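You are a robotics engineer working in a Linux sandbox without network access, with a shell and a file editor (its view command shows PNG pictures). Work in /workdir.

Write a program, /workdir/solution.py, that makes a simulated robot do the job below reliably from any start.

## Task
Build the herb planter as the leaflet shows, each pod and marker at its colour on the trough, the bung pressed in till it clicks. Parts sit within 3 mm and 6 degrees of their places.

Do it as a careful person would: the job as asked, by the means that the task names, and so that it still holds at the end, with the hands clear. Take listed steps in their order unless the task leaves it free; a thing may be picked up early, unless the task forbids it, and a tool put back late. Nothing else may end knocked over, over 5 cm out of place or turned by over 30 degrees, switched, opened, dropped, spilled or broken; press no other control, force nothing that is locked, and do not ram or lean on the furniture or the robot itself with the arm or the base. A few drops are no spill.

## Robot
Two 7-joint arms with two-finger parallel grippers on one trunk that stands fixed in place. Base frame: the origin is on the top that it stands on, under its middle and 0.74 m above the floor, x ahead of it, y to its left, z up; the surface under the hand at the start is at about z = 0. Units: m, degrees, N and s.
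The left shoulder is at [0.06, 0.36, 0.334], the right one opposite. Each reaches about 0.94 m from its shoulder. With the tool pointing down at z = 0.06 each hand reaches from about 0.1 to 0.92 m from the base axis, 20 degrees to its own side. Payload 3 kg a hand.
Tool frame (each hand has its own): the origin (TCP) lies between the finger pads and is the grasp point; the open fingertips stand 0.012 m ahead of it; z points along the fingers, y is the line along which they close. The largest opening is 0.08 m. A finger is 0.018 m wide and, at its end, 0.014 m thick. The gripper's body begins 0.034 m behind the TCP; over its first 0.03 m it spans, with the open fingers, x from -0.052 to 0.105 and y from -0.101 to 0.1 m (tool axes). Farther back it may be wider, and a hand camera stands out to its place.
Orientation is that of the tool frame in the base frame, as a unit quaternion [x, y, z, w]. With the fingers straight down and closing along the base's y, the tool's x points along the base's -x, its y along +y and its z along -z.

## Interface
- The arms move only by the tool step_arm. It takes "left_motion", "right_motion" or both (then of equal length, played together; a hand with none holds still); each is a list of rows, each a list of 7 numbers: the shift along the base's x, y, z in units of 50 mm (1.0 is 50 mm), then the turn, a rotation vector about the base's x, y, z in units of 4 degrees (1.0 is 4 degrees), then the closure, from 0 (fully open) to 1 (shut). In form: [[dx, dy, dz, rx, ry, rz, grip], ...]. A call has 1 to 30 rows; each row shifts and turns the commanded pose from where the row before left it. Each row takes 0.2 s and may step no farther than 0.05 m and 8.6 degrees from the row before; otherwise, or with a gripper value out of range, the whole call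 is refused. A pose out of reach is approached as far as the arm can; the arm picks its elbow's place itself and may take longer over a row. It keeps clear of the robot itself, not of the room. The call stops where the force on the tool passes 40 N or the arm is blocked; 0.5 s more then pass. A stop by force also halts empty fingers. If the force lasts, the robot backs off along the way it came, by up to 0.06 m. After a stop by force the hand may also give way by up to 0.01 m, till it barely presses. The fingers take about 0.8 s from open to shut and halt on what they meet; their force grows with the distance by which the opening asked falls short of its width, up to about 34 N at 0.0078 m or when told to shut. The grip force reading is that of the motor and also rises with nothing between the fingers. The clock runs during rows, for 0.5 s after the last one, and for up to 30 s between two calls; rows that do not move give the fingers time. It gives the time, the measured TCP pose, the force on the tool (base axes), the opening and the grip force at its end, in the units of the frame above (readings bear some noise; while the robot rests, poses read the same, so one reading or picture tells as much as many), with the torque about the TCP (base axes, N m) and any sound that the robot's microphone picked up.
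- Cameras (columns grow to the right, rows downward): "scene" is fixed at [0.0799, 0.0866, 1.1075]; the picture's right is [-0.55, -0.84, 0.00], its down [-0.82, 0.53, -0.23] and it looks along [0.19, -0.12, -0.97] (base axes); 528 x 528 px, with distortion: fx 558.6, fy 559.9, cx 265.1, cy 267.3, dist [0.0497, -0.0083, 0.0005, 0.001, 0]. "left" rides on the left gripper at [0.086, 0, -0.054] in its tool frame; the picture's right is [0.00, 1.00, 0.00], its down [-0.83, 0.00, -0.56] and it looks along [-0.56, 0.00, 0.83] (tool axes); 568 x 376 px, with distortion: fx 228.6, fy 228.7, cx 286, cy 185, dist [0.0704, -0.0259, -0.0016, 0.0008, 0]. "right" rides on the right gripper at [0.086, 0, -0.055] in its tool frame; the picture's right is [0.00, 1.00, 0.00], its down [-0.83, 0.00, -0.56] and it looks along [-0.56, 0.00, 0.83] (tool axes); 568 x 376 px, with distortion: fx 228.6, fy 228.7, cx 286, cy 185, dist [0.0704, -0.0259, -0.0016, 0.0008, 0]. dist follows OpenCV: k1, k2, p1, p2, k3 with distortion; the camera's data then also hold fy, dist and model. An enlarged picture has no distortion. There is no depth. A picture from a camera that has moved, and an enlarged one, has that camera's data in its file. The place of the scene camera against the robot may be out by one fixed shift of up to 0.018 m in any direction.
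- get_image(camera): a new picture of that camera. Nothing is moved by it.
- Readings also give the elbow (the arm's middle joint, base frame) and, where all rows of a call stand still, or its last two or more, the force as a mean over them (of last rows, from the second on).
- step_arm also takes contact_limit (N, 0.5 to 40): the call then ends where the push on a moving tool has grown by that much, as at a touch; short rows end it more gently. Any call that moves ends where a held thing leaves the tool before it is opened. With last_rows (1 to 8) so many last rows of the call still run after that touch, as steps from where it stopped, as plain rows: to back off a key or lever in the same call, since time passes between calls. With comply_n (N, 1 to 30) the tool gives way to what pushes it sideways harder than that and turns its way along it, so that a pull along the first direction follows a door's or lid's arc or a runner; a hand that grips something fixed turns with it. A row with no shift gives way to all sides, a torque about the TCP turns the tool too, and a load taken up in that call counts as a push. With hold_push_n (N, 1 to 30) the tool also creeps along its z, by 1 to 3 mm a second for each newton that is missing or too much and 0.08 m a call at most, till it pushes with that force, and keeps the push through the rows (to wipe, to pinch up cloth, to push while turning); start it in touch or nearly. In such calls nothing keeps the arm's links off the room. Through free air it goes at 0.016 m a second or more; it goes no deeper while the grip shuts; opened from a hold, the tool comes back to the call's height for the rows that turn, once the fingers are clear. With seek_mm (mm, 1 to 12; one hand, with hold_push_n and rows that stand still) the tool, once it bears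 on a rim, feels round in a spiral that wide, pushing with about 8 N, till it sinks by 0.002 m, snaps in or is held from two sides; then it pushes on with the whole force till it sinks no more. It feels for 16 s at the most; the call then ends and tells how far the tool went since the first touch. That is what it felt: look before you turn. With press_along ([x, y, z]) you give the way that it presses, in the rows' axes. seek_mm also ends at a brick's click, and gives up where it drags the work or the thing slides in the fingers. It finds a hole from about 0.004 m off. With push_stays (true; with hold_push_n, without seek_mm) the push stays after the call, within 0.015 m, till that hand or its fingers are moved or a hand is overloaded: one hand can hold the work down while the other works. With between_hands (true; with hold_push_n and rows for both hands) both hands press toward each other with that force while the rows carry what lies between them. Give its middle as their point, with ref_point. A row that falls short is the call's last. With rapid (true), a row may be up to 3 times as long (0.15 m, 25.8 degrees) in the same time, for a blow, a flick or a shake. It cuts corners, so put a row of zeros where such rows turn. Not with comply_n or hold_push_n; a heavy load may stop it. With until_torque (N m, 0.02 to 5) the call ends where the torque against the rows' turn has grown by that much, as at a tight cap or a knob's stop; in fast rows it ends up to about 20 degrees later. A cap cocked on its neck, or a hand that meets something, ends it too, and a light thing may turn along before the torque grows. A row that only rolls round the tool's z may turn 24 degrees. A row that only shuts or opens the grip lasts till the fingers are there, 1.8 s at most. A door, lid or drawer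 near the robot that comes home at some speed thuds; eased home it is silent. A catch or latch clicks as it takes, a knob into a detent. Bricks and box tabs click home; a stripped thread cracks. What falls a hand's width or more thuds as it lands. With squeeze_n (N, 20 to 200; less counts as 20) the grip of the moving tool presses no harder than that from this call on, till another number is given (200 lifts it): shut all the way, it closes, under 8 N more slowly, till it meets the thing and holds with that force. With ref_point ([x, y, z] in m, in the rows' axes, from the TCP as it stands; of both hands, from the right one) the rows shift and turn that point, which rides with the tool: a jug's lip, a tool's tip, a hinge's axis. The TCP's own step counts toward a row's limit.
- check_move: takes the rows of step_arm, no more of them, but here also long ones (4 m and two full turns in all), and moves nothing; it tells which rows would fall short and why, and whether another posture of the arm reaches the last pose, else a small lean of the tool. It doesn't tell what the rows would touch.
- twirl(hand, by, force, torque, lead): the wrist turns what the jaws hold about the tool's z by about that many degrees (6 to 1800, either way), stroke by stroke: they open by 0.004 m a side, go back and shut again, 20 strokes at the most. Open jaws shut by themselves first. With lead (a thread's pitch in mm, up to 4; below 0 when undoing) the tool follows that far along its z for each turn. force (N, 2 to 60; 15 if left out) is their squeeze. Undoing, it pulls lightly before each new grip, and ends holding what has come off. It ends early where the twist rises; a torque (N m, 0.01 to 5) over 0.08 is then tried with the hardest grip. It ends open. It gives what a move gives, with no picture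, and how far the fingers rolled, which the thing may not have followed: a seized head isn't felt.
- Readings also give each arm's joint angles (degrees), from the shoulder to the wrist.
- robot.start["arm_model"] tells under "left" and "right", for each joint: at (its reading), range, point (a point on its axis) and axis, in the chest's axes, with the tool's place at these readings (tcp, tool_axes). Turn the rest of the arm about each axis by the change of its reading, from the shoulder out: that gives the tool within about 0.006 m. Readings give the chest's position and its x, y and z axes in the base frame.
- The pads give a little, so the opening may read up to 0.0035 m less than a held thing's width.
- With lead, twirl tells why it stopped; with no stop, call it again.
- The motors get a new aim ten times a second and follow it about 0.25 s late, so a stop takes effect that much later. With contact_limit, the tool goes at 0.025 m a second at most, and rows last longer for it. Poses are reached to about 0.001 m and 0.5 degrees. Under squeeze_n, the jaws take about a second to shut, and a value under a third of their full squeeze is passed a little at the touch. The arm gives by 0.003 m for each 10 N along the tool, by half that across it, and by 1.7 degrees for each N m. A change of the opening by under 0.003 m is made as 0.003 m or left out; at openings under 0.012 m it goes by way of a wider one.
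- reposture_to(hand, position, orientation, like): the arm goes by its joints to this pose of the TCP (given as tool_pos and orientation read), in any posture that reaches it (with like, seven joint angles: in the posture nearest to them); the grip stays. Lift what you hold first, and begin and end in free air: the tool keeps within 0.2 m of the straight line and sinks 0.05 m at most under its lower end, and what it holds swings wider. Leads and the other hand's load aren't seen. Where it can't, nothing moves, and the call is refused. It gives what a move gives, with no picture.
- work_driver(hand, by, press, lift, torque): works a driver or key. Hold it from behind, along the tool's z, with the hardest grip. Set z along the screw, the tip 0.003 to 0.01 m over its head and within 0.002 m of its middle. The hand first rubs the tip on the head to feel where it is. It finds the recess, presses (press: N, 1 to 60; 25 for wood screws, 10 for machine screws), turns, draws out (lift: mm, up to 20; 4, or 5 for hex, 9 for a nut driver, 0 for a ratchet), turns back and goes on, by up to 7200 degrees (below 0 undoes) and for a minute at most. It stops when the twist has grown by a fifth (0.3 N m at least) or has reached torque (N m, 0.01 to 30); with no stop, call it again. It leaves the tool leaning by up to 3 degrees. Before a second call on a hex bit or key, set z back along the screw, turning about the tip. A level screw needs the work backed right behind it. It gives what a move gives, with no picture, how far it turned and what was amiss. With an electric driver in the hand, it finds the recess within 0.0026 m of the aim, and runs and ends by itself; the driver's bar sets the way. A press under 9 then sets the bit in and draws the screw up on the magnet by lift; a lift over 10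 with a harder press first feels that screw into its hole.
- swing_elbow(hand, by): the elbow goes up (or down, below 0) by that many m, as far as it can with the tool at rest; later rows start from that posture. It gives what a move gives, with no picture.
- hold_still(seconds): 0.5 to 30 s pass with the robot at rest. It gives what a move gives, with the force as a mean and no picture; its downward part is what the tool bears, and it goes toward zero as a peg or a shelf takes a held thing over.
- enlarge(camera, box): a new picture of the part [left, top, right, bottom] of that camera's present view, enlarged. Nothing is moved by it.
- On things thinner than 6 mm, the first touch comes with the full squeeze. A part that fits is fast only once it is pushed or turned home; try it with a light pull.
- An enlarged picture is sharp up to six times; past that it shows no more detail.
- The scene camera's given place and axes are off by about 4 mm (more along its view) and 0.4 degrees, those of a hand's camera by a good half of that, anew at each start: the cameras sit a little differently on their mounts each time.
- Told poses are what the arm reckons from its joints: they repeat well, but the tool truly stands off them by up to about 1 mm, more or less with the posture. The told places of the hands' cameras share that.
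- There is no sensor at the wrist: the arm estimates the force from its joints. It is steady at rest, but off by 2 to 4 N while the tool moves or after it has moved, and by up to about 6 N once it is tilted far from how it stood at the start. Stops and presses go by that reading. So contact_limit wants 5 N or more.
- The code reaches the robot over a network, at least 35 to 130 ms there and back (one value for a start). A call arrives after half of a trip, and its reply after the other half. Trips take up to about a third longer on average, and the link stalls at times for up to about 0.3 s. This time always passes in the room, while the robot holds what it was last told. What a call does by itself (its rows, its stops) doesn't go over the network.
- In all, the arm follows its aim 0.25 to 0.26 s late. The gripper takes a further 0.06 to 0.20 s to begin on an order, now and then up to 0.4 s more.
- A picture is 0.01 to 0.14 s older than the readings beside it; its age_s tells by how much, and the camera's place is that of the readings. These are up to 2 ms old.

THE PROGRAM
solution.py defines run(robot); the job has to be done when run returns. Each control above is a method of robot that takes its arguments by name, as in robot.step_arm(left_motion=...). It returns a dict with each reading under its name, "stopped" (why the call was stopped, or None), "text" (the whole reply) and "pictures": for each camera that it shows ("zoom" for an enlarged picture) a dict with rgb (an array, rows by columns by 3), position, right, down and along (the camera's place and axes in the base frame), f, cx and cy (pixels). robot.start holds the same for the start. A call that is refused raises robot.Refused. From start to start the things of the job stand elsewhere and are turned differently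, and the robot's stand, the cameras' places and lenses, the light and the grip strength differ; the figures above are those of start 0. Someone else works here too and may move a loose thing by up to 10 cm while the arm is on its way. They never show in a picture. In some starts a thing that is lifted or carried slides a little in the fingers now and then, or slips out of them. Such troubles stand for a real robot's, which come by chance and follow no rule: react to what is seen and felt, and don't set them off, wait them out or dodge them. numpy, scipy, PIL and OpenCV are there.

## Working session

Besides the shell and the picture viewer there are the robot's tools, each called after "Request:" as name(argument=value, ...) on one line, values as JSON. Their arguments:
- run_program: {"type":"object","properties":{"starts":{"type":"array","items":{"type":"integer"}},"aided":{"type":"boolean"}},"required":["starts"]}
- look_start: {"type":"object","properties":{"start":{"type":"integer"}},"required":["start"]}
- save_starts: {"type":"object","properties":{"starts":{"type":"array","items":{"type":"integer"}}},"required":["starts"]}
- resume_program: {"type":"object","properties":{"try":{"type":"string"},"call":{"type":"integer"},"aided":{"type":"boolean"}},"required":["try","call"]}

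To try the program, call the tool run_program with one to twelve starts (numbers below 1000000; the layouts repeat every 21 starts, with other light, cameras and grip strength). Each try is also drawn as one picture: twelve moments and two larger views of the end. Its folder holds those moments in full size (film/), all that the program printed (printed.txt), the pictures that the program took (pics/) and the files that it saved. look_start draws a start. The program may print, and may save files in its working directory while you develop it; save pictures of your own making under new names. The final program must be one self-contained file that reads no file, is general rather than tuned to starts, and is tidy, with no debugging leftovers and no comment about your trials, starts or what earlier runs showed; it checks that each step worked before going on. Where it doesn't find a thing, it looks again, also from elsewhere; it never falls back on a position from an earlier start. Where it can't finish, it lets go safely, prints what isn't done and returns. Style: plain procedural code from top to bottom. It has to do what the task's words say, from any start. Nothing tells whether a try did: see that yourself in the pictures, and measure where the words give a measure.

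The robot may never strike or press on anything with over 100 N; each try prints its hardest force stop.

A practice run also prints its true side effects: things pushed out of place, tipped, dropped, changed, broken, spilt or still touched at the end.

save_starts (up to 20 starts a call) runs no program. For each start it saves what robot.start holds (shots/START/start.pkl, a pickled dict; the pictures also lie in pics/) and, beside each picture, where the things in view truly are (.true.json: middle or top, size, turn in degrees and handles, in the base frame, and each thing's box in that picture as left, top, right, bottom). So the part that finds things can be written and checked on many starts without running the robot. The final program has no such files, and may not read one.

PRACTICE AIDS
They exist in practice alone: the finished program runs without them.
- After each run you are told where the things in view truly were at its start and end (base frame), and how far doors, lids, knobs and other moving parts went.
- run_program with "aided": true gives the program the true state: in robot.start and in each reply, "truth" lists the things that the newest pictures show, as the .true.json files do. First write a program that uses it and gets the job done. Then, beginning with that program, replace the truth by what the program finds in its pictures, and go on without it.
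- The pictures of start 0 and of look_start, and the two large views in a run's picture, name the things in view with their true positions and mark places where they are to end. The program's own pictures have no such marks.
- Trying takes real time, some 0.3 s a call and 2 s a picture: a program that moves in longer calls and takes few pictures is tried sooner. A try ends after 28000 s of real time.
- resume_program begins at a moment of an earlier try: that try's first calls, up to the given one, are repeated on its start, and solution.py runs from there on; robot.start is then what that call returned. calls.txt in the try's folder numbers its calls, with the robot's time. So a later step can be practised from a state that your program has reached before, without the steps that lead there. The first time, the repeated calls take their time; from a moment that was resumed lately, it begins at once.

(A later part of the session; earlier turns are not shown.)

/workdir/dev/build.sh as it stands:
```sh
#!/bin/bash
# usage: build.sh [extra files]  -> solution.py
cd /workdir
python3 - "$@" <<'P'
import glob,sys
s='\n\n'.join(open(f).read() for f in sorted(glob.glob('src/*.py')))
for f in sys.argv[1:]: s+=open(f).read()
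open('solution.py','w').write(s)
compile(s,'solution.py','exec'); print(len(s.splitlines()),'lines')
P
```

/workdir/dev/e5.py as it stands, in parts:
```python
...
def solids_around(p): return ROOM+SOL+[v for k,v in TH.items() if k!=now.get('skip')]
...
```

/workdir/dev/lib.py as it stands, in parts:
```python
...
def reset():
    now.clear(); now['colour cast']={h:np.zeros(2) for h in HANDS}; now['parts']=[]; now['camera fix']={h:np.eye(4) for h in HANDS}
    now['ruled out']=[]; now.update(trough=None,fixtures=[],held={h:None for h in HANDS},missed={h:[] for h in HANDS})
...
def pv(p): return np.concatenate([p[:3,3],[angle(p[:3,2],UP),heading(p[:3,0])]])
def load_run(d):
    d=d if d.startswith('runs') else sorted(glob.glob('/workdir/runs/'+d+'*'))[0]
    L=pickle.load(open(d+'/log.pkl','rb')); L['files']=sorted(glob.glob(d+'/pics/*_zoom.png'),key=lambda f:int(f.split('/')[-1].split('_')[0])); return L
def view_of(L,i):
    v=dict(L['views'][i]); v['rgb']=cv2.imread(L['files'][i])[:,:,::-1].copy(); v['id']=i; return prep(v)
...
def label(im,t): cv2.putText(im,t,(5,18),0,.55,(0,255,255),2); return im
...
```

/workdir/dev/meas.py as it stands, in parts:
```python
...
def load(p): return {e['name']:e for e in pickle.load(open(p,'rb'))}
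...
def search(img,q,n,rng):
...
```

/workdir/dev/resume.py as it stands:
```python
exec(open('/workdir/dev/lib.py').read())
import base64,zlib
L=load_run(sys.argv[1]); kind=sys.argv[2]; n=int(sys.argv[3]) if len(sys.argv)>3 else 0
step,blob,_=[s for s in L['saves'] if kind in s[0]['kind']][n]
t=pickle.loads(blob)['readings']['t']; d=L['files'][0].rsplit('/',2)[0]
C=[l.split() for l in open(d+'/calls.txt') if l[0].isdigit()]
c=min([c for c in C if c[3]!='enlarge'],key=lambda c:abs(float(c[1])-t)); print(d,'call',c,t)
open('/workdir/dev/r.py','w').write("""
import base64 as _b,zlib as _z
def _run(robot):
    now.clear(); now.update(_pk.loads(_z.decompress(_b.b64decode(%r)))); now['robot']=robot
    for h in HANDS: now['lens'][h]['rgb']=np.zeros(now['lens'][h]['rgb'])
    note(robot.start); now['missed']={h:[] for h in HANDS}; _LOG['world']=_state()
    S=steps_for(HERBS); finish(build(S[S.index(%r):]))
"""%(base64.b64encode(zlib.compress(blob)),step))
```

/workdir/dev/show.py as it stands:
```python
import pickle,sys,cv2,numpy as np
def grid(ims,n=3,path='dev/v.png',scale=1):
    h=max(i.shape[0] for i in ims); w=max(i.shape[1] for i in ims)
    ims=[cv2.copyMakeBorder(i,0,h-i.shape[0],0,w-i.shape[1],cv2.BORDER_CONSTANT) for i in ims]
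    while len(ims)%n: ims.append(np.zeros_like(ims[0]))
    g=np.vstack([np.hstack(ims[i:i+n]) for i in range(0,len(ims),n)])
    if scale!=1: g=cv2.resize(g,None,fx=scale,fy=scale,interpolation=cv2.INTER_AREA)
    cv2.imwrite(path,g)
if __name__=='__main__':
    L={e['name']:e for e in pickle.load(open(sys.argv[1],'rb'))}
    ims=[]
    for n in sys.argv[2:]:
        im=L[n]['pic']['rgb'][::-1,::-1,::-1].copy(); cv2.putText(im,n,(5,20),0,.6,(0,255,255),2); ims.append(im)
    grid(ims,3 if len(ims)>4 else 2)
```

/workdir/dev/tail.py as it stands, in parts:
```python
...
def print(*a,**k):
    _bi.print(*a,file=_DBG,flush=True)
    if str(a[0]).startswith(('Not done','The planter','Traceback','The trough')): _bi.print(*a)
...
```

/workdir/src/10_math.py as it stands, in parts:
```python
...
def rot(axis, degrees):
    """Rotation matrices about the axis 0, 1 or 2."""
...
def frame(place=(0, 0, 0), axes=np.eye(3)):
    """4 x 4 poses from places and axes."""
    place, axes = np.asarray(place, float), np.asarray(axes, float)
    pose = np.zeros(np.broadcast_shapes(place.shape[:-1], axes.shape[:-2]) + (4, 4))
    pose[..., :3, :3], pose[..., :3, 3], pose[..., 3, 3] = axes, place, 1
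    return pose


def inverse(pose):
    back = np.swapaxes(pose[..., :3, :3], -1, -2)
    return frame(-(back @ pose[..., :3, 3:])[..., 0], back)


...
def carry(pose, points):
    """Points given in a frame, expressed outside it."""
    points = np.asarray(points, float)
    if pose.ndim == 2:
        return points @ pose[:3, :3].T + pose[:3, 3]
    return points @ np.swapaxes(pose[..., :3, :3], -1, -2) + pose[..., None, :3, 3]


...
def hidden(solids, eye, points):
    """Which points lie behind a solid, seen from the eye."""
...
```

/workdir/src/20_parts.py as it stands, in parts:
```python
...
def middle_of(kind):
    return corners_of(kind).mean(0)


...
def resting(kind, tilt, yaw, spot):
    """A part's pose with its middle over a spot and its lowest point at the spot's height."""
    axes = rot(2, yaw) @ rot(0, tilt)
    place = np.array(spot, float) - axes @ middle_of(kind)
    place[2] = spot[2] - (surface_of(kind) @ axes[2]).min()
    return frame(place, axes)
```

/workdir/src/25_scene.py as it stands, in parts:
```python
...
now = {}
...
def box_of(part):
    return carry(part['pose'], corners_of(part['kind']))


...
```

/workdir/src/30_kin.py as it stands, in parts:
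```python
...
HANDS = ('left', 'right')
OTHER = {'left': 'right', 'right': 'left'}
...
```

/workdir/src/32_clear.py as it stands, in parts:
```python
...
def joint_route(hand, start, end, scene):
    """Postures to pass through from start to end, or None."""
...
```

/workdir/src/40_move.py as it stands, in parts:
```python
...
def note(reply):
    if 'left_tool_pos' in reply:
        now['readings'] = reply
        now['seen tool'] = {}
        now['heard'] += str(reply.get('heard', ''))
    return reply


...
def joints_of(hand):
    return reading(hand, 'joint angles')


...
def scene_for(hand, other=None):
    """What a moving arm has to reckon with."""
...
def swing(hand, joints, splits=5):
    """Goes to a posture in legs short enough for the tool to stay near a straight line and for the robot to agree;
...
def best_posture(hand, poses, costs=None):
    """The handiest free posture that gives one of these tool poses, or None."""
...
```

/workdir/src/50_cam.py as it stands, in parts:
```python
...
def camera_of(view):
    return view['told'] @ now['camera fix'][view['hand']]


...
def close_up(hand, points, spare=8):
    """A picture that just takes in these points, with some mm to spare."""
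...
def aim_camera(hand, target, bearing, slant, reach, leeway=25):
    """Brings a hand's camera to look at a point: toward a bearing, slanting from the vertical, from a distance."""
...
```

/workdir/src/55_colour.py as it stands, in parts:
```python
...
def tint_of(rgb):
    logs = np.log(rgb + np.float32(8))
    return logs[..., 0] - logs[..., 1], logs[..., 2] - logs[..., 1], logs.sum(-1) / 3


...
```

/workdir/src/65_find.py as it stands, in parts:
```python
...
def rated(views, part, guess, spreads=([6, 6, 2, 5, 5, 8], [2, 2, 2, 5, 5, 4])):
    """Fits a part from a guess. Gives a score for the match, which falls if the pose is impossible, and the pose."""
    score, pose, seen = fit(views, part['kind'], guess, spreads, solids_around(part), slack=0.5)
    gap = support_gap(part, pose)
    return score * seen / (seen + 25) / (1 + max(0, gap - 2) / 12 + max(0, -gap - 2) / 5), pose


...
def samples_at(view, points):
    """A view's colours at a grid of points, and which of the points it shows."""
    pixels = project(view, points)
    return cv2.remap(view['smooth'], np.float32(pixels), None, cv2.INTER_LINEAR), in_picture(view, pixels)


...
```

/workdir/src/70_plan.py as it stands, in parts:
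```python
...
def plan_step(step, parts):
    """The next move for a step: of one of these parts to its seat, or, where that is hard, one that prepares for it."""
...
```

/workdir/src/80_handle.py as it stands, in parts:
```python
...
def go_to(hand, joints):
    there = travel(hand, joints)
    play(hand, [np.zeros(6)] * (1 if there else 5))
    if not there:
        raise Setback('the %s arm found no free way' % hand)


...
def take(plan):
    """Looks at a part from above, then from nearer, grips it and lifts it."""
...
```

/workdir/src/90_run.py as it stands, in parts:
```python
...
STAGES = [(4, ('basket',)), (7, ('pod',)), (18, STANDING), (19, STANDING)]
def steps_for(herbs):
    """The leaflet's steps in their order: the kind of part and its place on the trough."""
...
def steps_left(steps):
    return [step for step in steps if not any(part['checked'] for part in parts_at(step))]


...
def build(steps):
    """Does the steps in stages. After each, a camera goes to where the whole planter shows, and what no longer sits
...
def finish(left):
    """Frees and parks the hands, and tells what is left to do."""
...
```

View /workdir/dev/v.png

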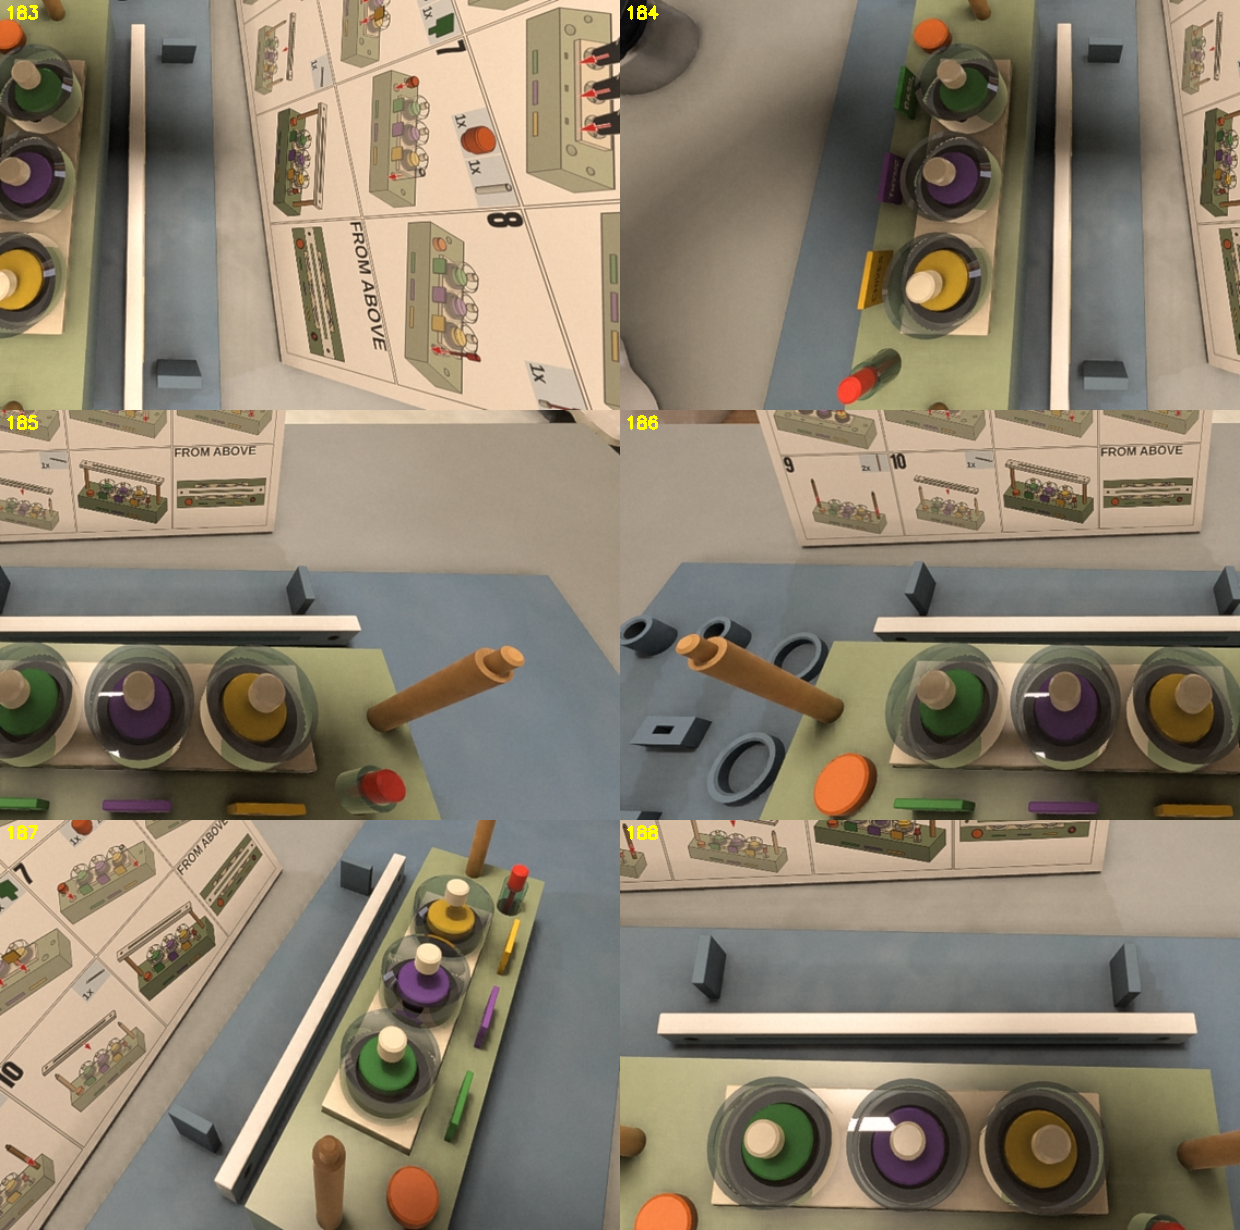

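```bash
cd /workdir && cat dev/ends.py; python3 dev/ends.py 1 runs/083_*; for n in 224 226; do awk '/== bar/{f=1} f' runs/083_start$n/debug.txt | cut -c1-150 | head -18; done
```

```text
import sys,glob,cv2
sys.path.insert(0,'/workdir/dev')
from show import grid
k=int(sys.argv[1]); ims=[]
for d in sys.argv[2:]:
    f=sorted(glob.glob(d+'/pics/*_zoom.png'),key=lambda f:int(f.split('/')[-1].split('_')[0]))[-k]
    im=cv2.imread(f)[::-1,::-1].copy(); cv2.putText(im,d[5:],(5,20),0,.7,(0,255,255),2); ims.append(im)
grid(ims,3)
[1074 176] == bar: left cost 7 lean 0 yaw 91 at [ 481. -123.   49.    0.  -89.]  (0s)
[1084 177]    refit 0.63 (was 0.77) [ 0.45 -1.6  -0.51] tilt 0.0 free 0.63/0.1
[1089 178]    refit 0.58 (was 0.77) [ 0.04 -0.23  0.07] tilt 0.0 free 0.58/0.2
[1099 178]    held 31.6 [-0.2   0.36  0.95  0.08 -0.37  0.16]
[1103 178]    trough 0.00 [0. 0. 0. 0.]
[1103 179]    trough 0.74 [ 0.68  0.26  0.3  -0.03]
[1105 180]    in hand 0.28 bottom [-0.66 -0.55  2.23] top [-0.92 -0.55  2.23] turn [0.01 1.15 0.26] 
[1108 181]    in hand 0.28 bottom [ 0.18 -0.05  0.01] top [ 0.17 -0.03  0.01] turn [ 0.08  0.02 -0.02] 
[1113 181]    sink left -0.9 F [-1.7  0.6  1.9] off [ 0.42 -0.4 ] at [  0.58   8.25 176.91] open 31.6
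[1117 182]    trough 0.78 [ 0.11 -0.07 -0.24  0.02]
[1117 182]    confirm 0.56 [ 0.65  0.32 -0.75 -0.   -0.23  0.03] 
[1122 183]    trough 0.56 [-1.   -0.87 -0.42  0.05]
[1122 183]    confirm 0.73 [-0.31  0.87 -0.8  -0.36 -0.    0.02] 
[1127 183] LOOK OVER ('dome', 'marker', 'float', 'post') [ 186.15 -123.64  328.29]
[1127 184]    trough 0.86 [ 0.11  0.64  0.26 -0.06]
[1127 184]    confirm 0.59 [ 0.58 -0.46  0.55 -0.36 -0.39 -0.  ] 
[1127 185]    trough 0.62 [-0.03 -0.19  0.48  0.18]
[1127 185]    confirm 0.60 [-0.23 -0.9   0.42 -0.38  0.32 -0.  ] 
[ 911 164] == bar: left cost 9 lean 0 yaw 86 at [ 466. -153.   51.    0.  -94.]  (0s)
[ 921 165]    refit 0.64 (was 0.92) [-0.66 -1.4  -0.35] tilt 0.0 free 0.64/0.5
[ 926 166]    refit 0.59 (was 0.92) [-0.11 -0.14 -0.09] tilt 0.0 free 0.59/0.2
[ 936 166]    held 31.8 [-0.08  0.08 -0.28  0.08  0.04  0.03]
[ 942 166]    trough 0.00 [0. 0. 0. 0.]
[ 942 167]    trough 0.77 [0.72 0.98 0.94 0.19]
[ 944 168]    in hand 0.31 bottom [-0.71 -0.22  0.04] top [-0.74 -0.21  0.04] turn [0.06 0.14 0.1 ] 
[ 947 169]    in hand 0.31 bottom [ 0.01 -0.04  0.  ] top [ 0.01 -0.03  0.  ] turn [0.03 0.   0.02] 
[ 950 169]      stopped: stopped in row 12 (left hand): touch 
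[ 950 169]    sink left 10.7 F [ 0.8  1.  -0.8] off [0.31 0.05] at [ -0.09   8.32 186.4 ] open 31.8
[ 952 169]    push moved [  0.8  -1.8 -11.7] F [ 0.4  1.6 10.6]
[ 954 169]    sink left -1.0 F [ 0.5  1.6 10.6] off [0.  0.1] at [  1.58   9.43 175.01] open 31.8
[ 959 170]    trough 0.73 [ 0.08 -0.18 -0.65  0.05]
[ 959 170]    confirm 0.58 [ 0.75  0.75 -1.06 -0.04 -0.    0.01] 
[ 964 171]    trough 0.54 [ 0.09 -1.12  0.06  0.08]
[ 964 171]    confirm 0.75 [-0.76  1.48 -0.75 -0.62 -0.07 -0.03] 
[ 967 171] LOOK OVER ('dome', 'marker', 'float', 'post') [ 167.32 -145.96  329.7 ]
[ 967 172]    trough 0.85 [-0.85  0.75  0.19 -0.01]
```

View /workdir/dev/v.png

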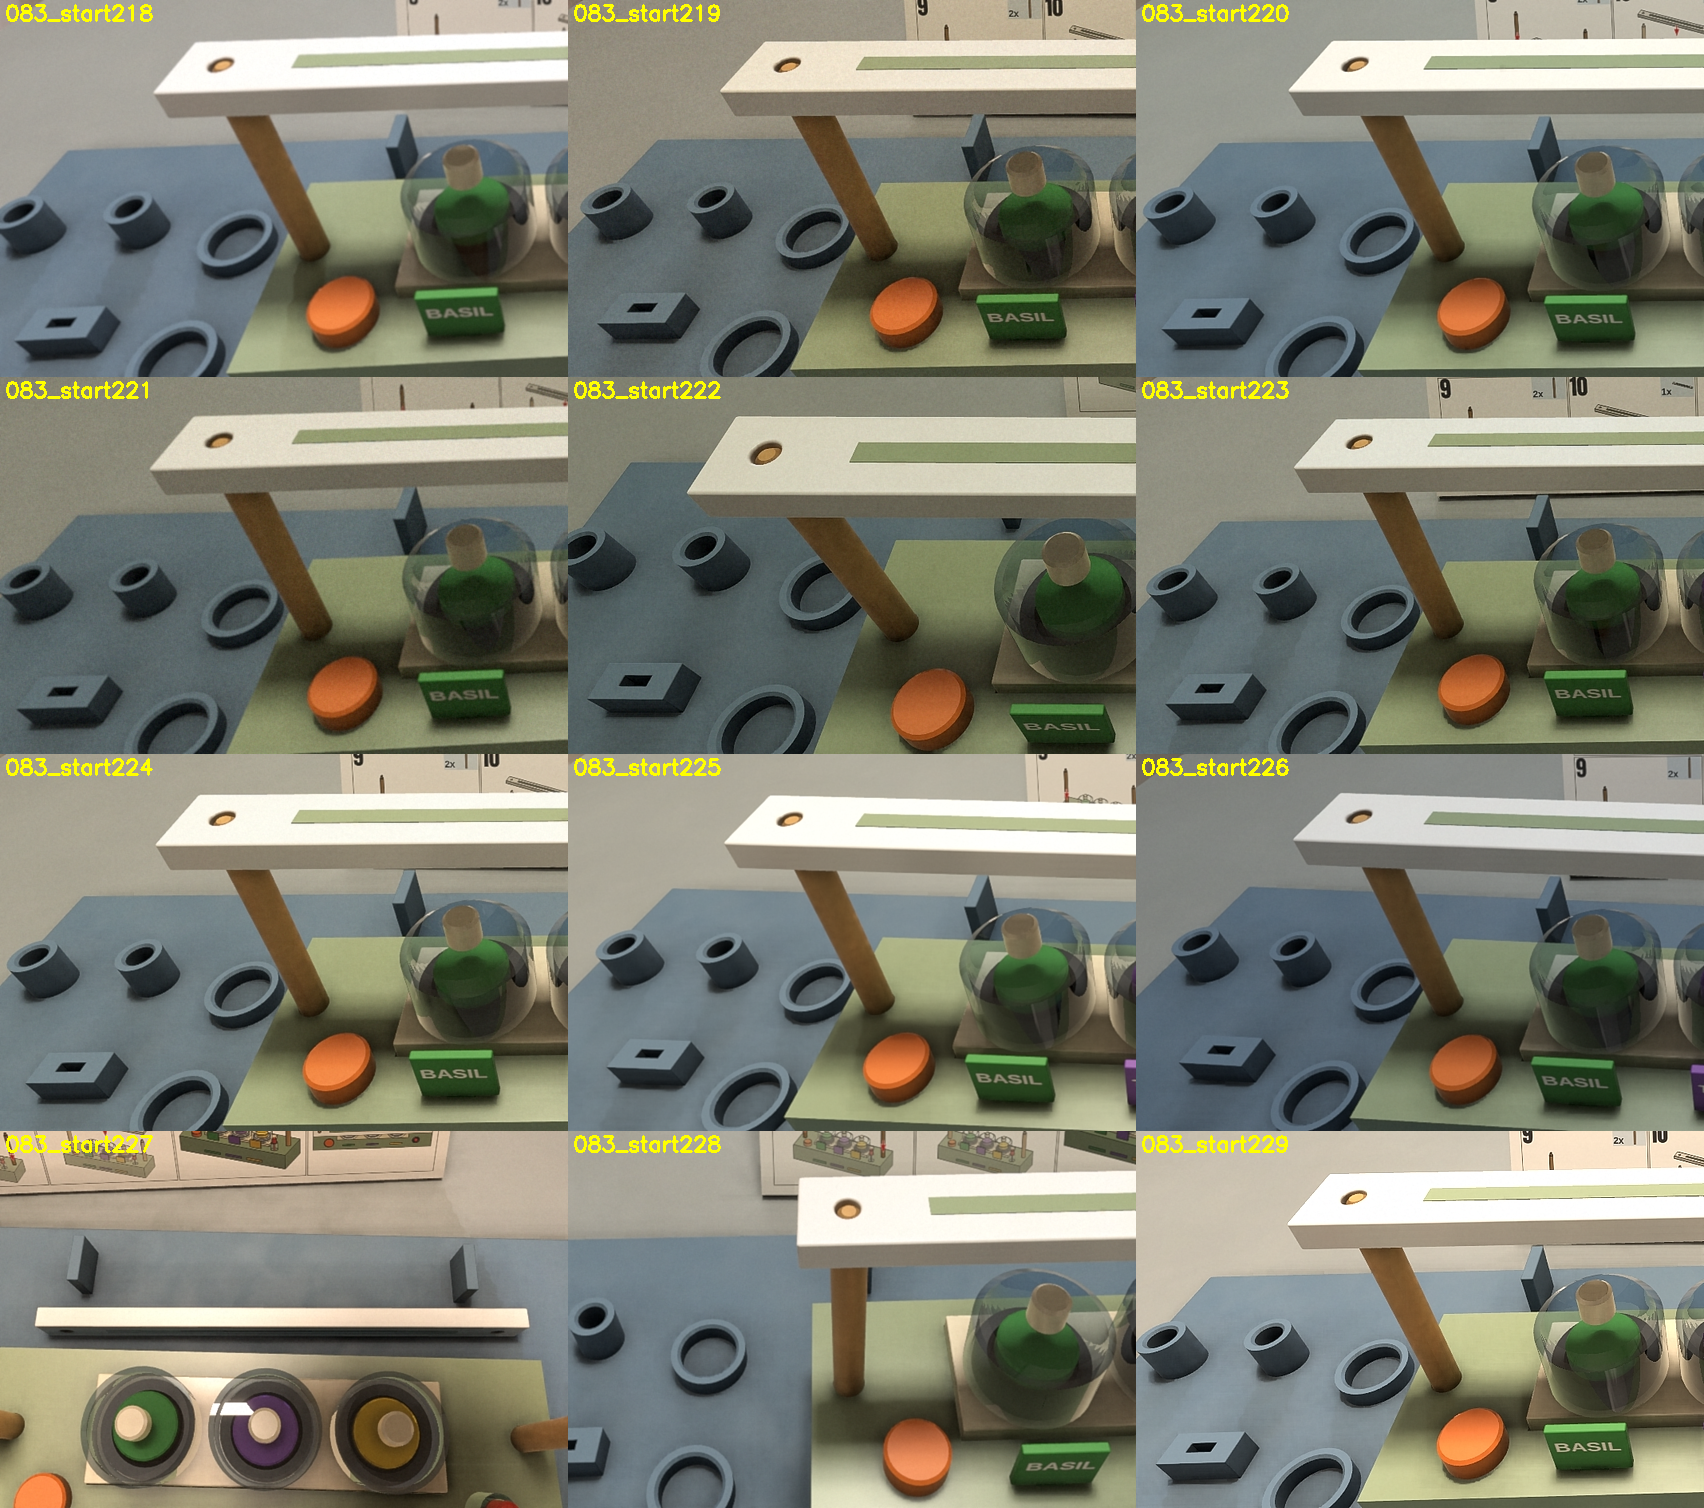

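```bash
cd /workdir && python3 - <<'E'
exec(open('/workdir/dev/lib.py').read())
L=load_run('runs/083_start227')
reset(); now.update(L['end'])
for i in range(183,276):
    v=L['views'][i]; e=camera_of(v)[:3,3]
    if e[0]>440: print(i,v['hand'],e.round())
ims=[]
for i in (187,188,183,184):
    im=view_of(L,i)['rgb'][::-1,::-1,::-1]
    im=np.uint8(255*(im/255.)**0.5)
    ims.append(label(cv2.resize(im,(852,564),interpolation=cv2.INTER_CUBIC),str(i)))
grid(ims,2)
E
cat src/55_colour.py
```

```text
183 right [ 453. -186.  369.]
184 right [ 453. -186.  369.]
249 left [440. 122. 418.]
251 left [442. -79. 370.]
252 left [442. -79. 370.]
# ---------------------------------------------------------------- colours

# Ranges of log(red / green), log(blue / green) and log brightness for each colour, and how soft their ends are.
COLOURS = {
    'trough': [(-0.12, 0.01, -0.50, -0.20, 3.3, 6, 0.025)],
    'cream': [(0.05, 0.18, -0.36, -0.17, 4.3, 6, 0.02), (-0.02, 0.12, -0.25, 0.03, 5.47, 6, 0.02)],
    'white': [(-0.03, 0.04, -0.08, 0.03, 5.2, 6, 0.02), (0.0, 0.12, -0.22, -0.05, 5.42, 6, 0.02)],
    'black': [(-0.03, 0.14, -0.2, 0.0, 0, 3.6, 0.03), (0.04, 0.13, -0.16, -0.04, 0, 4.7, 0.025)],
    'brown': [(0.15, 0.36, -0.45, -0.15, 0, 4.2, 0.03)],
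    'wood': [(0.22, 0.42, -0.7, -0.38, 4.1, 5.4, 0.04)],
    'teal': [(-0.5, -0.19, -0.12, 0.16, 3.3, 5.5, 0.025)],
    'green': [(-0.8, -0.33, -1.0, -0.42, 0, 6, 0.06)],
    'purple': [(0.22, 0.65, 0.28, 0.75, 0, 6, 0.06)],
    'yellow': [(0.0, 0.4, -1.9, -0.85, 3.3, 6, 0.06)],
    'orange': [(0.5, 0.9, -1.1, -0.45, 3.3, 6, 0.06)],
    'red': [(0.85, 1.4, -0.42, -0.05, 3.3, 6, 0.06)],
}
TROUGH_TINT = np.array([-0.025, -0.27])
WARMER = np.array([0.045, -0.03])

# The way in which each herb's label differs from the mean of the three, in log(red / green) and log(blue / green).
LABEL_TINTS = np.array([(-0.92, -0.4), (0.34, 0.94), (0.34, -0.94)])


def tint_of(rgb):
    logs = np.log(rgb + np.float32(8))
    return logs[..., 0] - logs[..., 1], logs[..., 2] - logs[..., 1], logs.sum(-1) / 3


def likeness(view, colour, rgb):
    """From 0 to 1, how well some pixels of a view match a colour."""
    red, blue, light = tint_of(rgb)
    cast = np.float32(now['colour cast'][view['hand']] + view.get('tinge', 0))
    best = 0
    for *ends, softness in COLOURS[colour]:
        excess = sum(((value - np.clip(value, low, high)) / soft) ** 2 for value, low, high, soft
                     in zip((red - cast[0], blue - cast[1], light), ends[::2], ends[1::2], (softness, softness, 0.1)))
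        best = np.maximum(best, np.exp(-0.5 * excess))
    return best


def colour_map(view, colour):
    """Where a view shows a colour; black has to be darker than its surroundings, which a broad shadow is not."""
    like = likeness(view, colour, view['smooth'])
    if colour == 'black':
        light = tint_of(cv2.GaussianBlur(view['smooth'], (0, 0), 1.5))[2]
        size = int(min(75 * view['f'] / view['told'][2, 3], 200))
        like *= np.clip((cv2.morphologyEx(light, cv2.MORPH_CLOSE, np.ones((size, size))) - light) / 0.3, 0, 1)
    return like


def edge_weight(view, colour, contrast, inside, outside):
    """How much a step in a picture looks like the border of a piece of this colour."""
    if colour in ('glass', 'teal'):
        return 0.8 * contrast ** 2 / (contrast ** 2 + 0.03 ** 2)
    if colour == 'clear':
        veiled = np.where(outside.mean(-1) < 55, inside[..., 1] > outside[..., 1], inside[..., 0] < outside[..., 0])
        return 0.8 * veiled * contrast ** 2 / (contrast ** 2 + 0.04 ** 2)
    match = likeness(view, colour, inside) * (1 - 0.5 * likeness(view, colour, outside))
    return contrast ** 2 / (contrast ** 2 + 0.07 ** 2) * (0.3 + 0.7 * match)


def balance_colours(views, trough):
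    """Takes each camera's colour cast from the top of the trough."""
    spots = carry(trough, [(u, v, TOP) for u in np.arange(-155, 156, 10) for v in (45, -47)])
    for hand in HANDS:
        samples = []
        for view in views:
            pixels = project(view, spots)
            if view['hand'] == hand:
                columns, rows = pixels[in_picture(view, pixels)].round().astype(int).T
                samples.extend(view['smooth'][rows, columns])
        samples = np.array([sample for sample in samples if 60 < sample[1] < 235])
        if len(samples) > 10:
            now['colour cast'][hand] = np.clip(np.median(tint_of(samples)[:2], axis=1) - TROUGH_TINT, -0.12, 0.12)Traceback (most recent call last):
  File "<stdin>", line 5, in <module>
IndexError: list index out of range
```

View /workdir/dev/v.png

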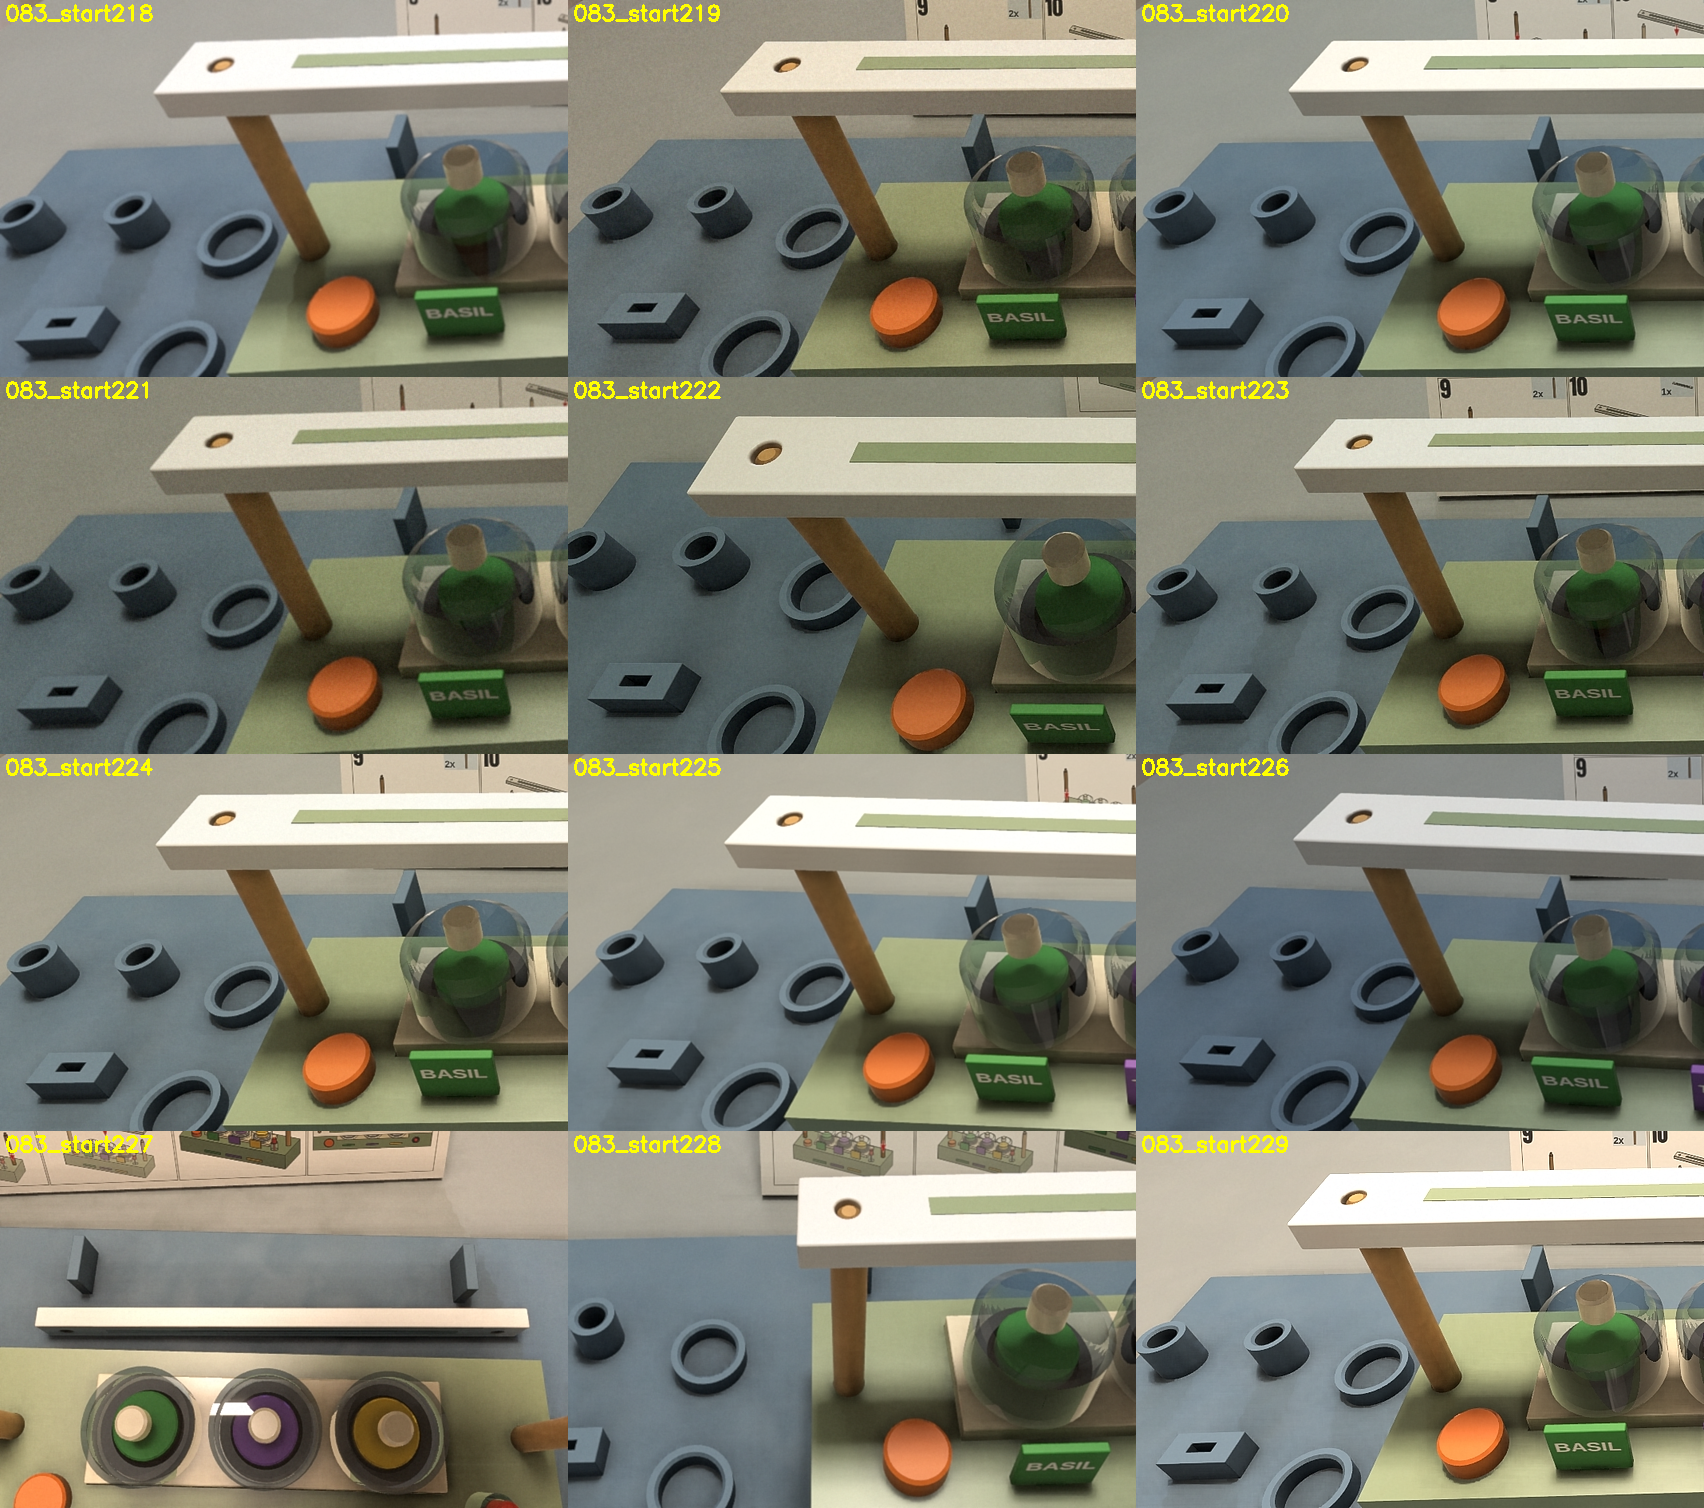

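```bash
cd /workdir && python3 - <<'E'
exec(open('/workdir/dev/lib.py').read())
L=load_run('runs/083_start227')
ims=[]
for i in (187,188,183,184):
    im=view_of(L,i)['rgb'][::-1,::-1,::-1]
    im=np.uint8(255*(im/255.)**0.55)
    ims.append(label(cv2.resize(im,(710,470),interpolation=cv2.INTER_CUBIC),str(i)))
grid(ims,2)
E
```

```text
(no output)
```

View /workdir/dev/v.png

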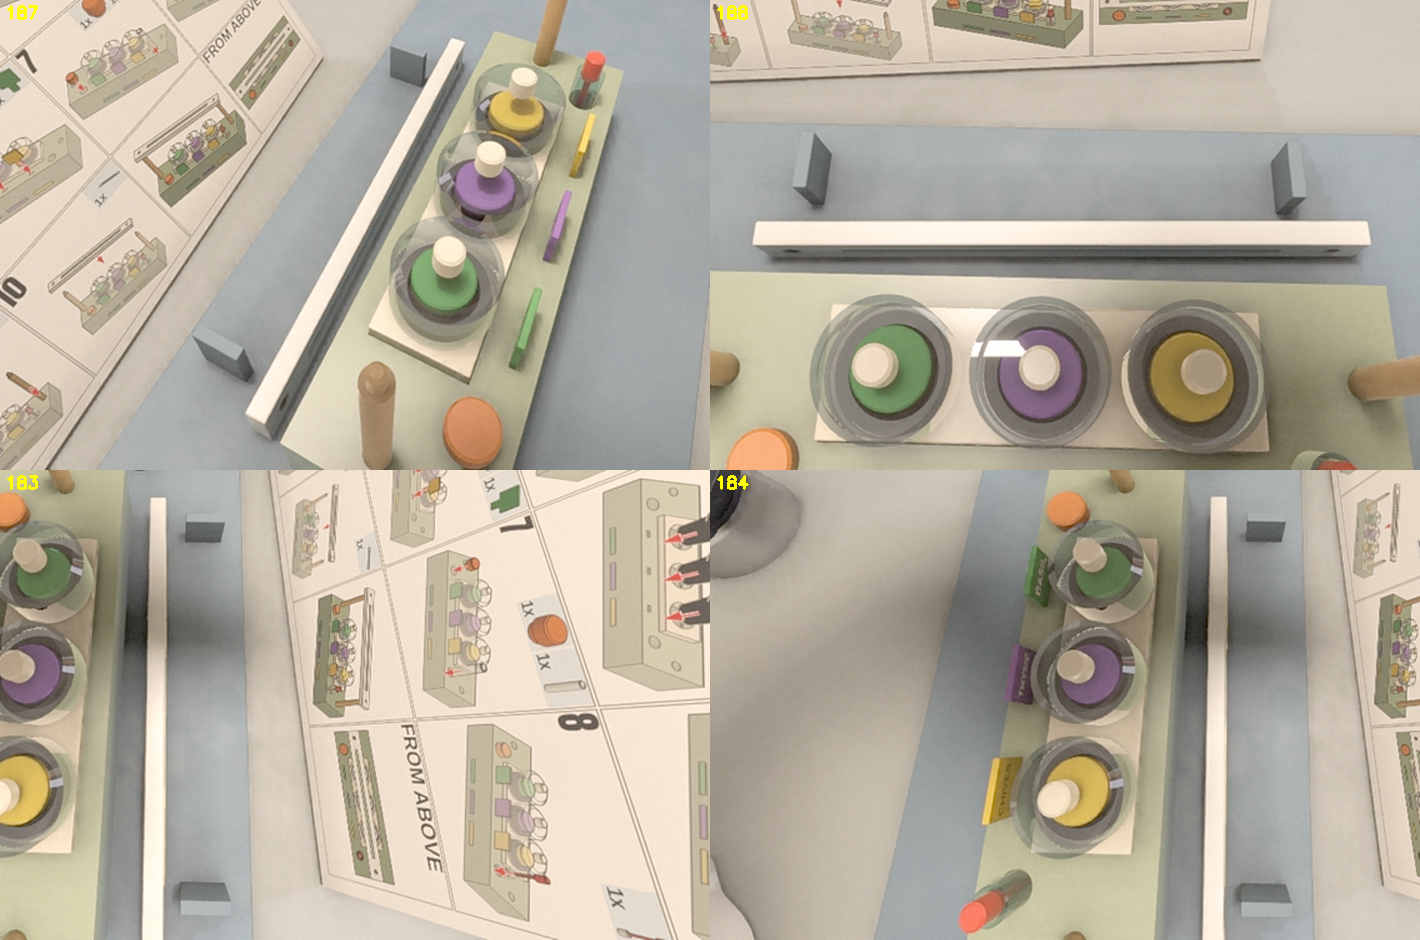

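```bash
cd /workdir && export OMP_NUM_THREADS=1 OPENBLAS_NUM_THREADS=1 && cat > dev/t227.py <<'E'
exec(open('/workdir/dev/lib.py').read())
L=load_run('runs/083_start227')
def state(k):
    reset(); now.update(pickle.loads(L['saves'][k][1])); return now['parts'][-1]
E
python3 - <<'E'
exec(open('/workdir/dev/t227.py').read())
print([(i,s[0]['kind']) for i,s in enumerate(L['saves'])][17:32])
bar=state(-1)
V=[view_of(L,i) for i in range(183,189)]
for yaw in (90,-90):
    p=resting('bar',90,yaw,[438.5,-157,10])
    sc,p=rated(V,bar,p); print(yaw,sc,pv(p),carry(inverse(now['trough']),carry(p,middle_of('bar'))))
    for v in V:
        if (camera_of(v)[:3,3]-p[:3,3])@p[:3,2]<30: continue
        pts=carry(p,np.stack(np.broadcast_arrays(np.arange(-110.,111,5),np.array([[0.],[10],[-10]]),13),-1))
        c,sh=samples_at(v,pts); sh&=~hidden(solids_around(bar),camera_of(v)[:3,3],pts.reshape(-1,3)).reshape(sh.shape)
        print('  ',v['id'],sh.sum(1),[np.round(tint_of(c[k][sh[k]].mean(0)),2) for k in range(3) if sh[k].any()])
for s in (-40,-30,-20,-12,-6,0,6,12,20,30,40):
    p=resting('bar',90,-90,[438.5,-157+s,10])
    print(s,[ (lambda r:(round(float(r[0]),2),round(r[1][1,3])))(rated(W,bar,p)) for W in (V[:4],V[4:],V)])
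E
```

```text
[(17, 'green marker'), (18, 'purple marker'), (19, 'yellow marker'), (20, 'bung'), (21, 'bung'), (22, 'tube'), (23, 'float'), (24, 'post'), (25, 'post'), (26, 'dome'), (27, 'dome'), (28, 'dome'), (29, 'green marker'), (30, 'purple marker'), (31, 'yellow marker')]
90 0.5788742723738107 [ 432.53 -157.34   24.65   89.97   89.93] [ 6.76 80.55 24.95]
-90 0.4123875011729851 [ 445.67 -157.36   24.59   90.05  -90.07] [ 6.76 80.68 24.88]
   185 [45 45 24] [array([-0.07, -0.11,  3.74], dtype=float32), array([ 0.  , -0.11,  4.  ], dtype=float32), array([-0.03, -0.11,  3.96], dtype=float32)]
   186 [45 45 24] [array([-0.07, -0.1 ,  3.7 ], dtype=float32), array([ 0.  , -0.11,  3.96], dtype=float32), array([-0.03, -0.12,  3.94], dtype=float32)]
   187 [45 45 45] [array([-0.06, -0.06,  3.98], dtype=float32), array([ 0.05, -0.12,  4.3 ], dtype=float32), array([-0.05, -0.05,  4.06], dtype=float32)]
   188 [45 45 45] [array([-0.05, -0.07,  3.75], dtype=float32), array([ 0.03, -0.11,  4.06], dtype=float32), array([-0.03, -0.06,  3.9 ], dtype=float32)]
-40 [(0.34, -201), (0.27, -198), (0.31, -201)]
-30 [(0.38, -188), (0.26, -193), (0.32, -188)]
-20 [(0.39, -179), (0.26, -182), (0.31, -174)]
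-12 [(0.41, -167), (0.27, -175), (0.41, -157)]
-6 [(0.48, -157), (0.4, -157), (0.41, -157)]
0 [(0.48, -157), (0.4, -157), (0.41, -157)]
6 [(0.48, -157), (0.4, -157), (0.41, -157)]
12 [(0.39, -140), (0.28, -146), (0.41, -157)]
20 [(0.38, -134), (0.26, -138), (0.27, -133)]
30 [(0.38, -120), (0.27, -127), (0.28, -122)]
40 [(0.38, -113), (0.3, -118), (0.33, -113)]
```

```bash
cd /workdir && python3 - <<'E'
import glob,re,numpy as np
for f in sorted(glob.glob('runs/*/debug.txt')):
    ls=open(f).read().splitlines(); inj=False; at=None
    for i,l in enumerate(ls):
        m=re.search(r'== (.*): (left|right) cost .* at \[(.*?)\]',l)
        if m: at=np.array(m.group(3).split(),float); inj=False
        if 'INJECTED' in l: inj=True
        m=re.search(r'the (.*) has slipped',l)
        if m and not inj:
            s=next((x for x in ls[i:] if 'search '+m.group(1) in x),None); g=next((x for x in ls[i:] if 'found' in x),'')
            try:
                p=np.array(re.search(r'\[([^\[]*)\]$',s).group(1).split(),float)
                q=re.search(r'array\(\[(.*?)\]',g); q=np.array(q.group(1).split(','),float) if q else None
                print(f[5:-10],m.group(1),'moved %.0f up %.0f'%(np.linalg.norm((p-at[:3])[:2]),p[2]-at[2]),'lands', None if q is None else '%.0f away tilt %.0f'%(np.linalg.norm((q[:2]-p[:2])),q[3]), '| FAIL' if any('Not done' in x for x in ls) else '')
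            except Exception as e: print(f,l)
E
```

```text
030_start15 dome moved 315 up 150 lands 298 away tilt 98 | FAIL
030_start15 green marker moved 223 up 136 lands 223 away tilt 0 | FAIL
030_start18 yellow marker moved 454 up 124 lands None | FAIL
030_start2 tube moved 481 up 134 lands 1 away tilt 0 | FAIL
030_start7 basket moved 186 up 122 lands 132 away tilt 180 | FAIL
031_start16 tube moved 2 up 78 lands 2 away tilt 0 
031_start2 green marker moved 1 up 62 lands 1 away tilt 0 
032_start21 bar moved 1 up 60 lands 2 away tilt 0 
032_start21 bar moved 1 up 31 lands 2 away tilt 0 
032_start22 bar moved 1 up 106 lands 5 away tilt 0 
033_start40 dome moved 1 up 65 lands 20 away tilt 11 
033_start40 bar moved 1 up 56 lands 1 away tilt 0 
035_start56 basket moved 2 up 78 lands 2 away tilt 0 
035_start59 dome moved 125 up 123 lands 91 away tilt 141 
035_start60 basket moved 71 up 96 lands 193 away tilt 80 
035_start71 bung moved 49 up 98 lands 12 away tilt 0 
042_start121 plate moved 0 up 77 lands 2 away tilt 0 
042_start121 basket moved 2 up 49 lands 5 away tilt 0 
042_start121 basket moved 2 up 84 lands 3 away tilt 0 
042_start121 bung moved 1 up 55 lands 2 away tilt 0 
057_start139 dome moved 107 up 116 lands 11 away tilt 0 
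057_start141 basket moved 0 up 79 lands 8 away tilt 0 
057_start141 basket moved 2 up 84 lands 1 away tilt 0 
057_start143 bung moved 124 up 119 lands 13 away tilt 64 
060_start155 basket moved 3 up 77 lands 3 away tilt 0 
060_start158 post moved 2 up 89 lands None | FAIL
060_start172 dome moved 1 up 98 lands 67 away tilt 0 
060_start172 dome moved 467 up 164 lands None 
061_start305 basket moved 3 up 103 lands 23 away tilt 24 | FAIL
061_start305 dome moved 109 up 129 lands 33 away tilt 0 | FAIL
071_start311 plate moved 2 up 89 lands 10 away tilt 0 
071_start313 basket moved 1 up 86 lands 1 away tilt 0 
071_start315 post moved 2 up 83 lands 1 away tilt 0 
072_start316 yellow pod moved 5 up 35 lands 4 away tilt 0 
072_start316 post moved 2 up 91 lands 2 away tilt 0 
072_start320 basket moved 1 up 67 lands 2 away tilt 0 | FAIL
075_start184 bar moved 4 up 30 lands 5 away tilt 0 
075_start195 basket moved 243 up 95 lands 29 away tilt 34 
075_start196 yellow pod moved 63 up 103 lands 16 away tilt 0 
075_start198 basket moved 1 up 89 lands 1 away tilt 0 
075_start200 basket moved 1 up 89 lands 0 away tilt 0 
075_start201 basket moved 1 up 59 lands 10 away tilt 0 
075_start202 post moved 1 up 73 lands 0 away tilt 0 
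077_start204 basket moved 3 up 91 lands 0 away tilt 0 
077_start204 basket moved 2 up 88 lands 15 away tilt 79 
077_start204 basket moved 4 up 75 lands 21 away tilt 80 
083_start218 tube moved 2 up 48 lands 3 away tilt 0 
083_start218 post moved 2 up 55 lands 2 away tilt 0 
083_start221 basket moved 2 up 34 lands 21 away tilt 0 
083_start221 dome moved 27 up 89 lands 18 away tilt 0 
083_start221 post moved 2 up 71 lands 1 away tilt 1 
083_start223 bung moved 106 up 107 lands 36 away tilt 90 
083_start227 bar moved 21 up 129 lands 21 away tilt 16 | FAIL
```

```bash
cd /workdir && cat > dev/mkresume.py <<'E'
# usage: mkresume.py RUN kind [nth] -> dev/resume.py, prints the call to resume at
import sys,pickle,base64,zlib,re
d,kind=sys.argv[1:3]; nth=int(sys.argv[3]) if len(sys.argv)>3 else 0
L=pickle.load(open(d+'/log.pkl','rb'))
raw=[s for s in L['saves'] if s[0]['kind']==kind][nth][1]; s=pickle.loads(raw); t=s['readings']['t']
herbs=eval(re.search(r'survey (\[.*?\])',open(d+'/debug.txt').read()).group(1))
calls=[l.split() for l in open(d+'/calls.txt')]
k=min((i for i,c in enumerate(calls) if c[3]!='enlarge'),key=lambda i:abs(float(calls[i][1])-t))
while calls[k+1][3]=='enlarge': k+=1
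print(t,calls[k],calls[k+1])
open('dev/resume.py','w').write('''

def _restore(robot):
    import base64,zlib
    begin(robot)
    s=_pk.loads(zlib.decompress(base64.b64decode(%r)))
    for h in HANDS: s['lens'][h]['rgb']=np.zeros(s['lens'][h]['rgb'],np.uint8)
    now.update(s); note(robot.hold_still(seconds=0.5))
    steps=steps_for(%r)
    for p in now['parts']:
        for key in ('seat','bound for'):
            if p[key]: p[key]=next((st for st in steps if (st['kind'],st['place'])==(p[key]['kind'],p[key]['place'])),p[key])
    done=len(steps)-len(steps_left(steps)); STAGES[:]=[st for st in STAGES if st[0]>done]
    return steps
def begin(robot):
    now.clear(); now['robot']=robot
def _run(robot):
    finish(build(_restore(robot)))
'''%(base64.b64encode(zlib.compress(raw)).decode(),herbs))
E
python3 dev/mkresume.py runs/083_start220 bar
cat > dev/probe4.py <<'E'

def _run(robot):
    steps=_restore(robot); bar=now['parts'][-1]
    plan=plan_step(steps[-1],[bar]); take(plan); h=plan['hand']
    for roll in (60,80):
        poses=[frame([x,y,z],rot(1,roll)@bar['pose'][:3,:3] if roll==60 else rot(1,20)@bar['pose'][:3,:3])@inverse(bar['in hand']) for x in (330,400) for y in (-50,50) for z in (380,450)]
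        q=best_posture(h,poses); print('posture',q)
        if q is None: break
        go_to(h,q)
        close_up(h,box_of(bar)); robot.get_image(camera='scene')
        for b,s in ((20,70),(40,80)):
            if aim_camera(OTHER[h],box_of(bar).mean(0),b,s,260,50): close_up(OTHER[h],box_of(bar)); print('seen')
_travel0=travel
def travel(hand,joints):
    scene=scene_for(hand); route=joint_route(hand,joints_of(hand),joints,scene)
    return route is not None and all(swing(hand,stop) for stop in route)
E
dev/build.sh dev/tail.py dev/resume.py dev/probe4.py
```

```text
943.6 ['516', '946.5', 's', 'enlarge'] ['517', '948.6', 's', 'step_arm']
2588 lines
```

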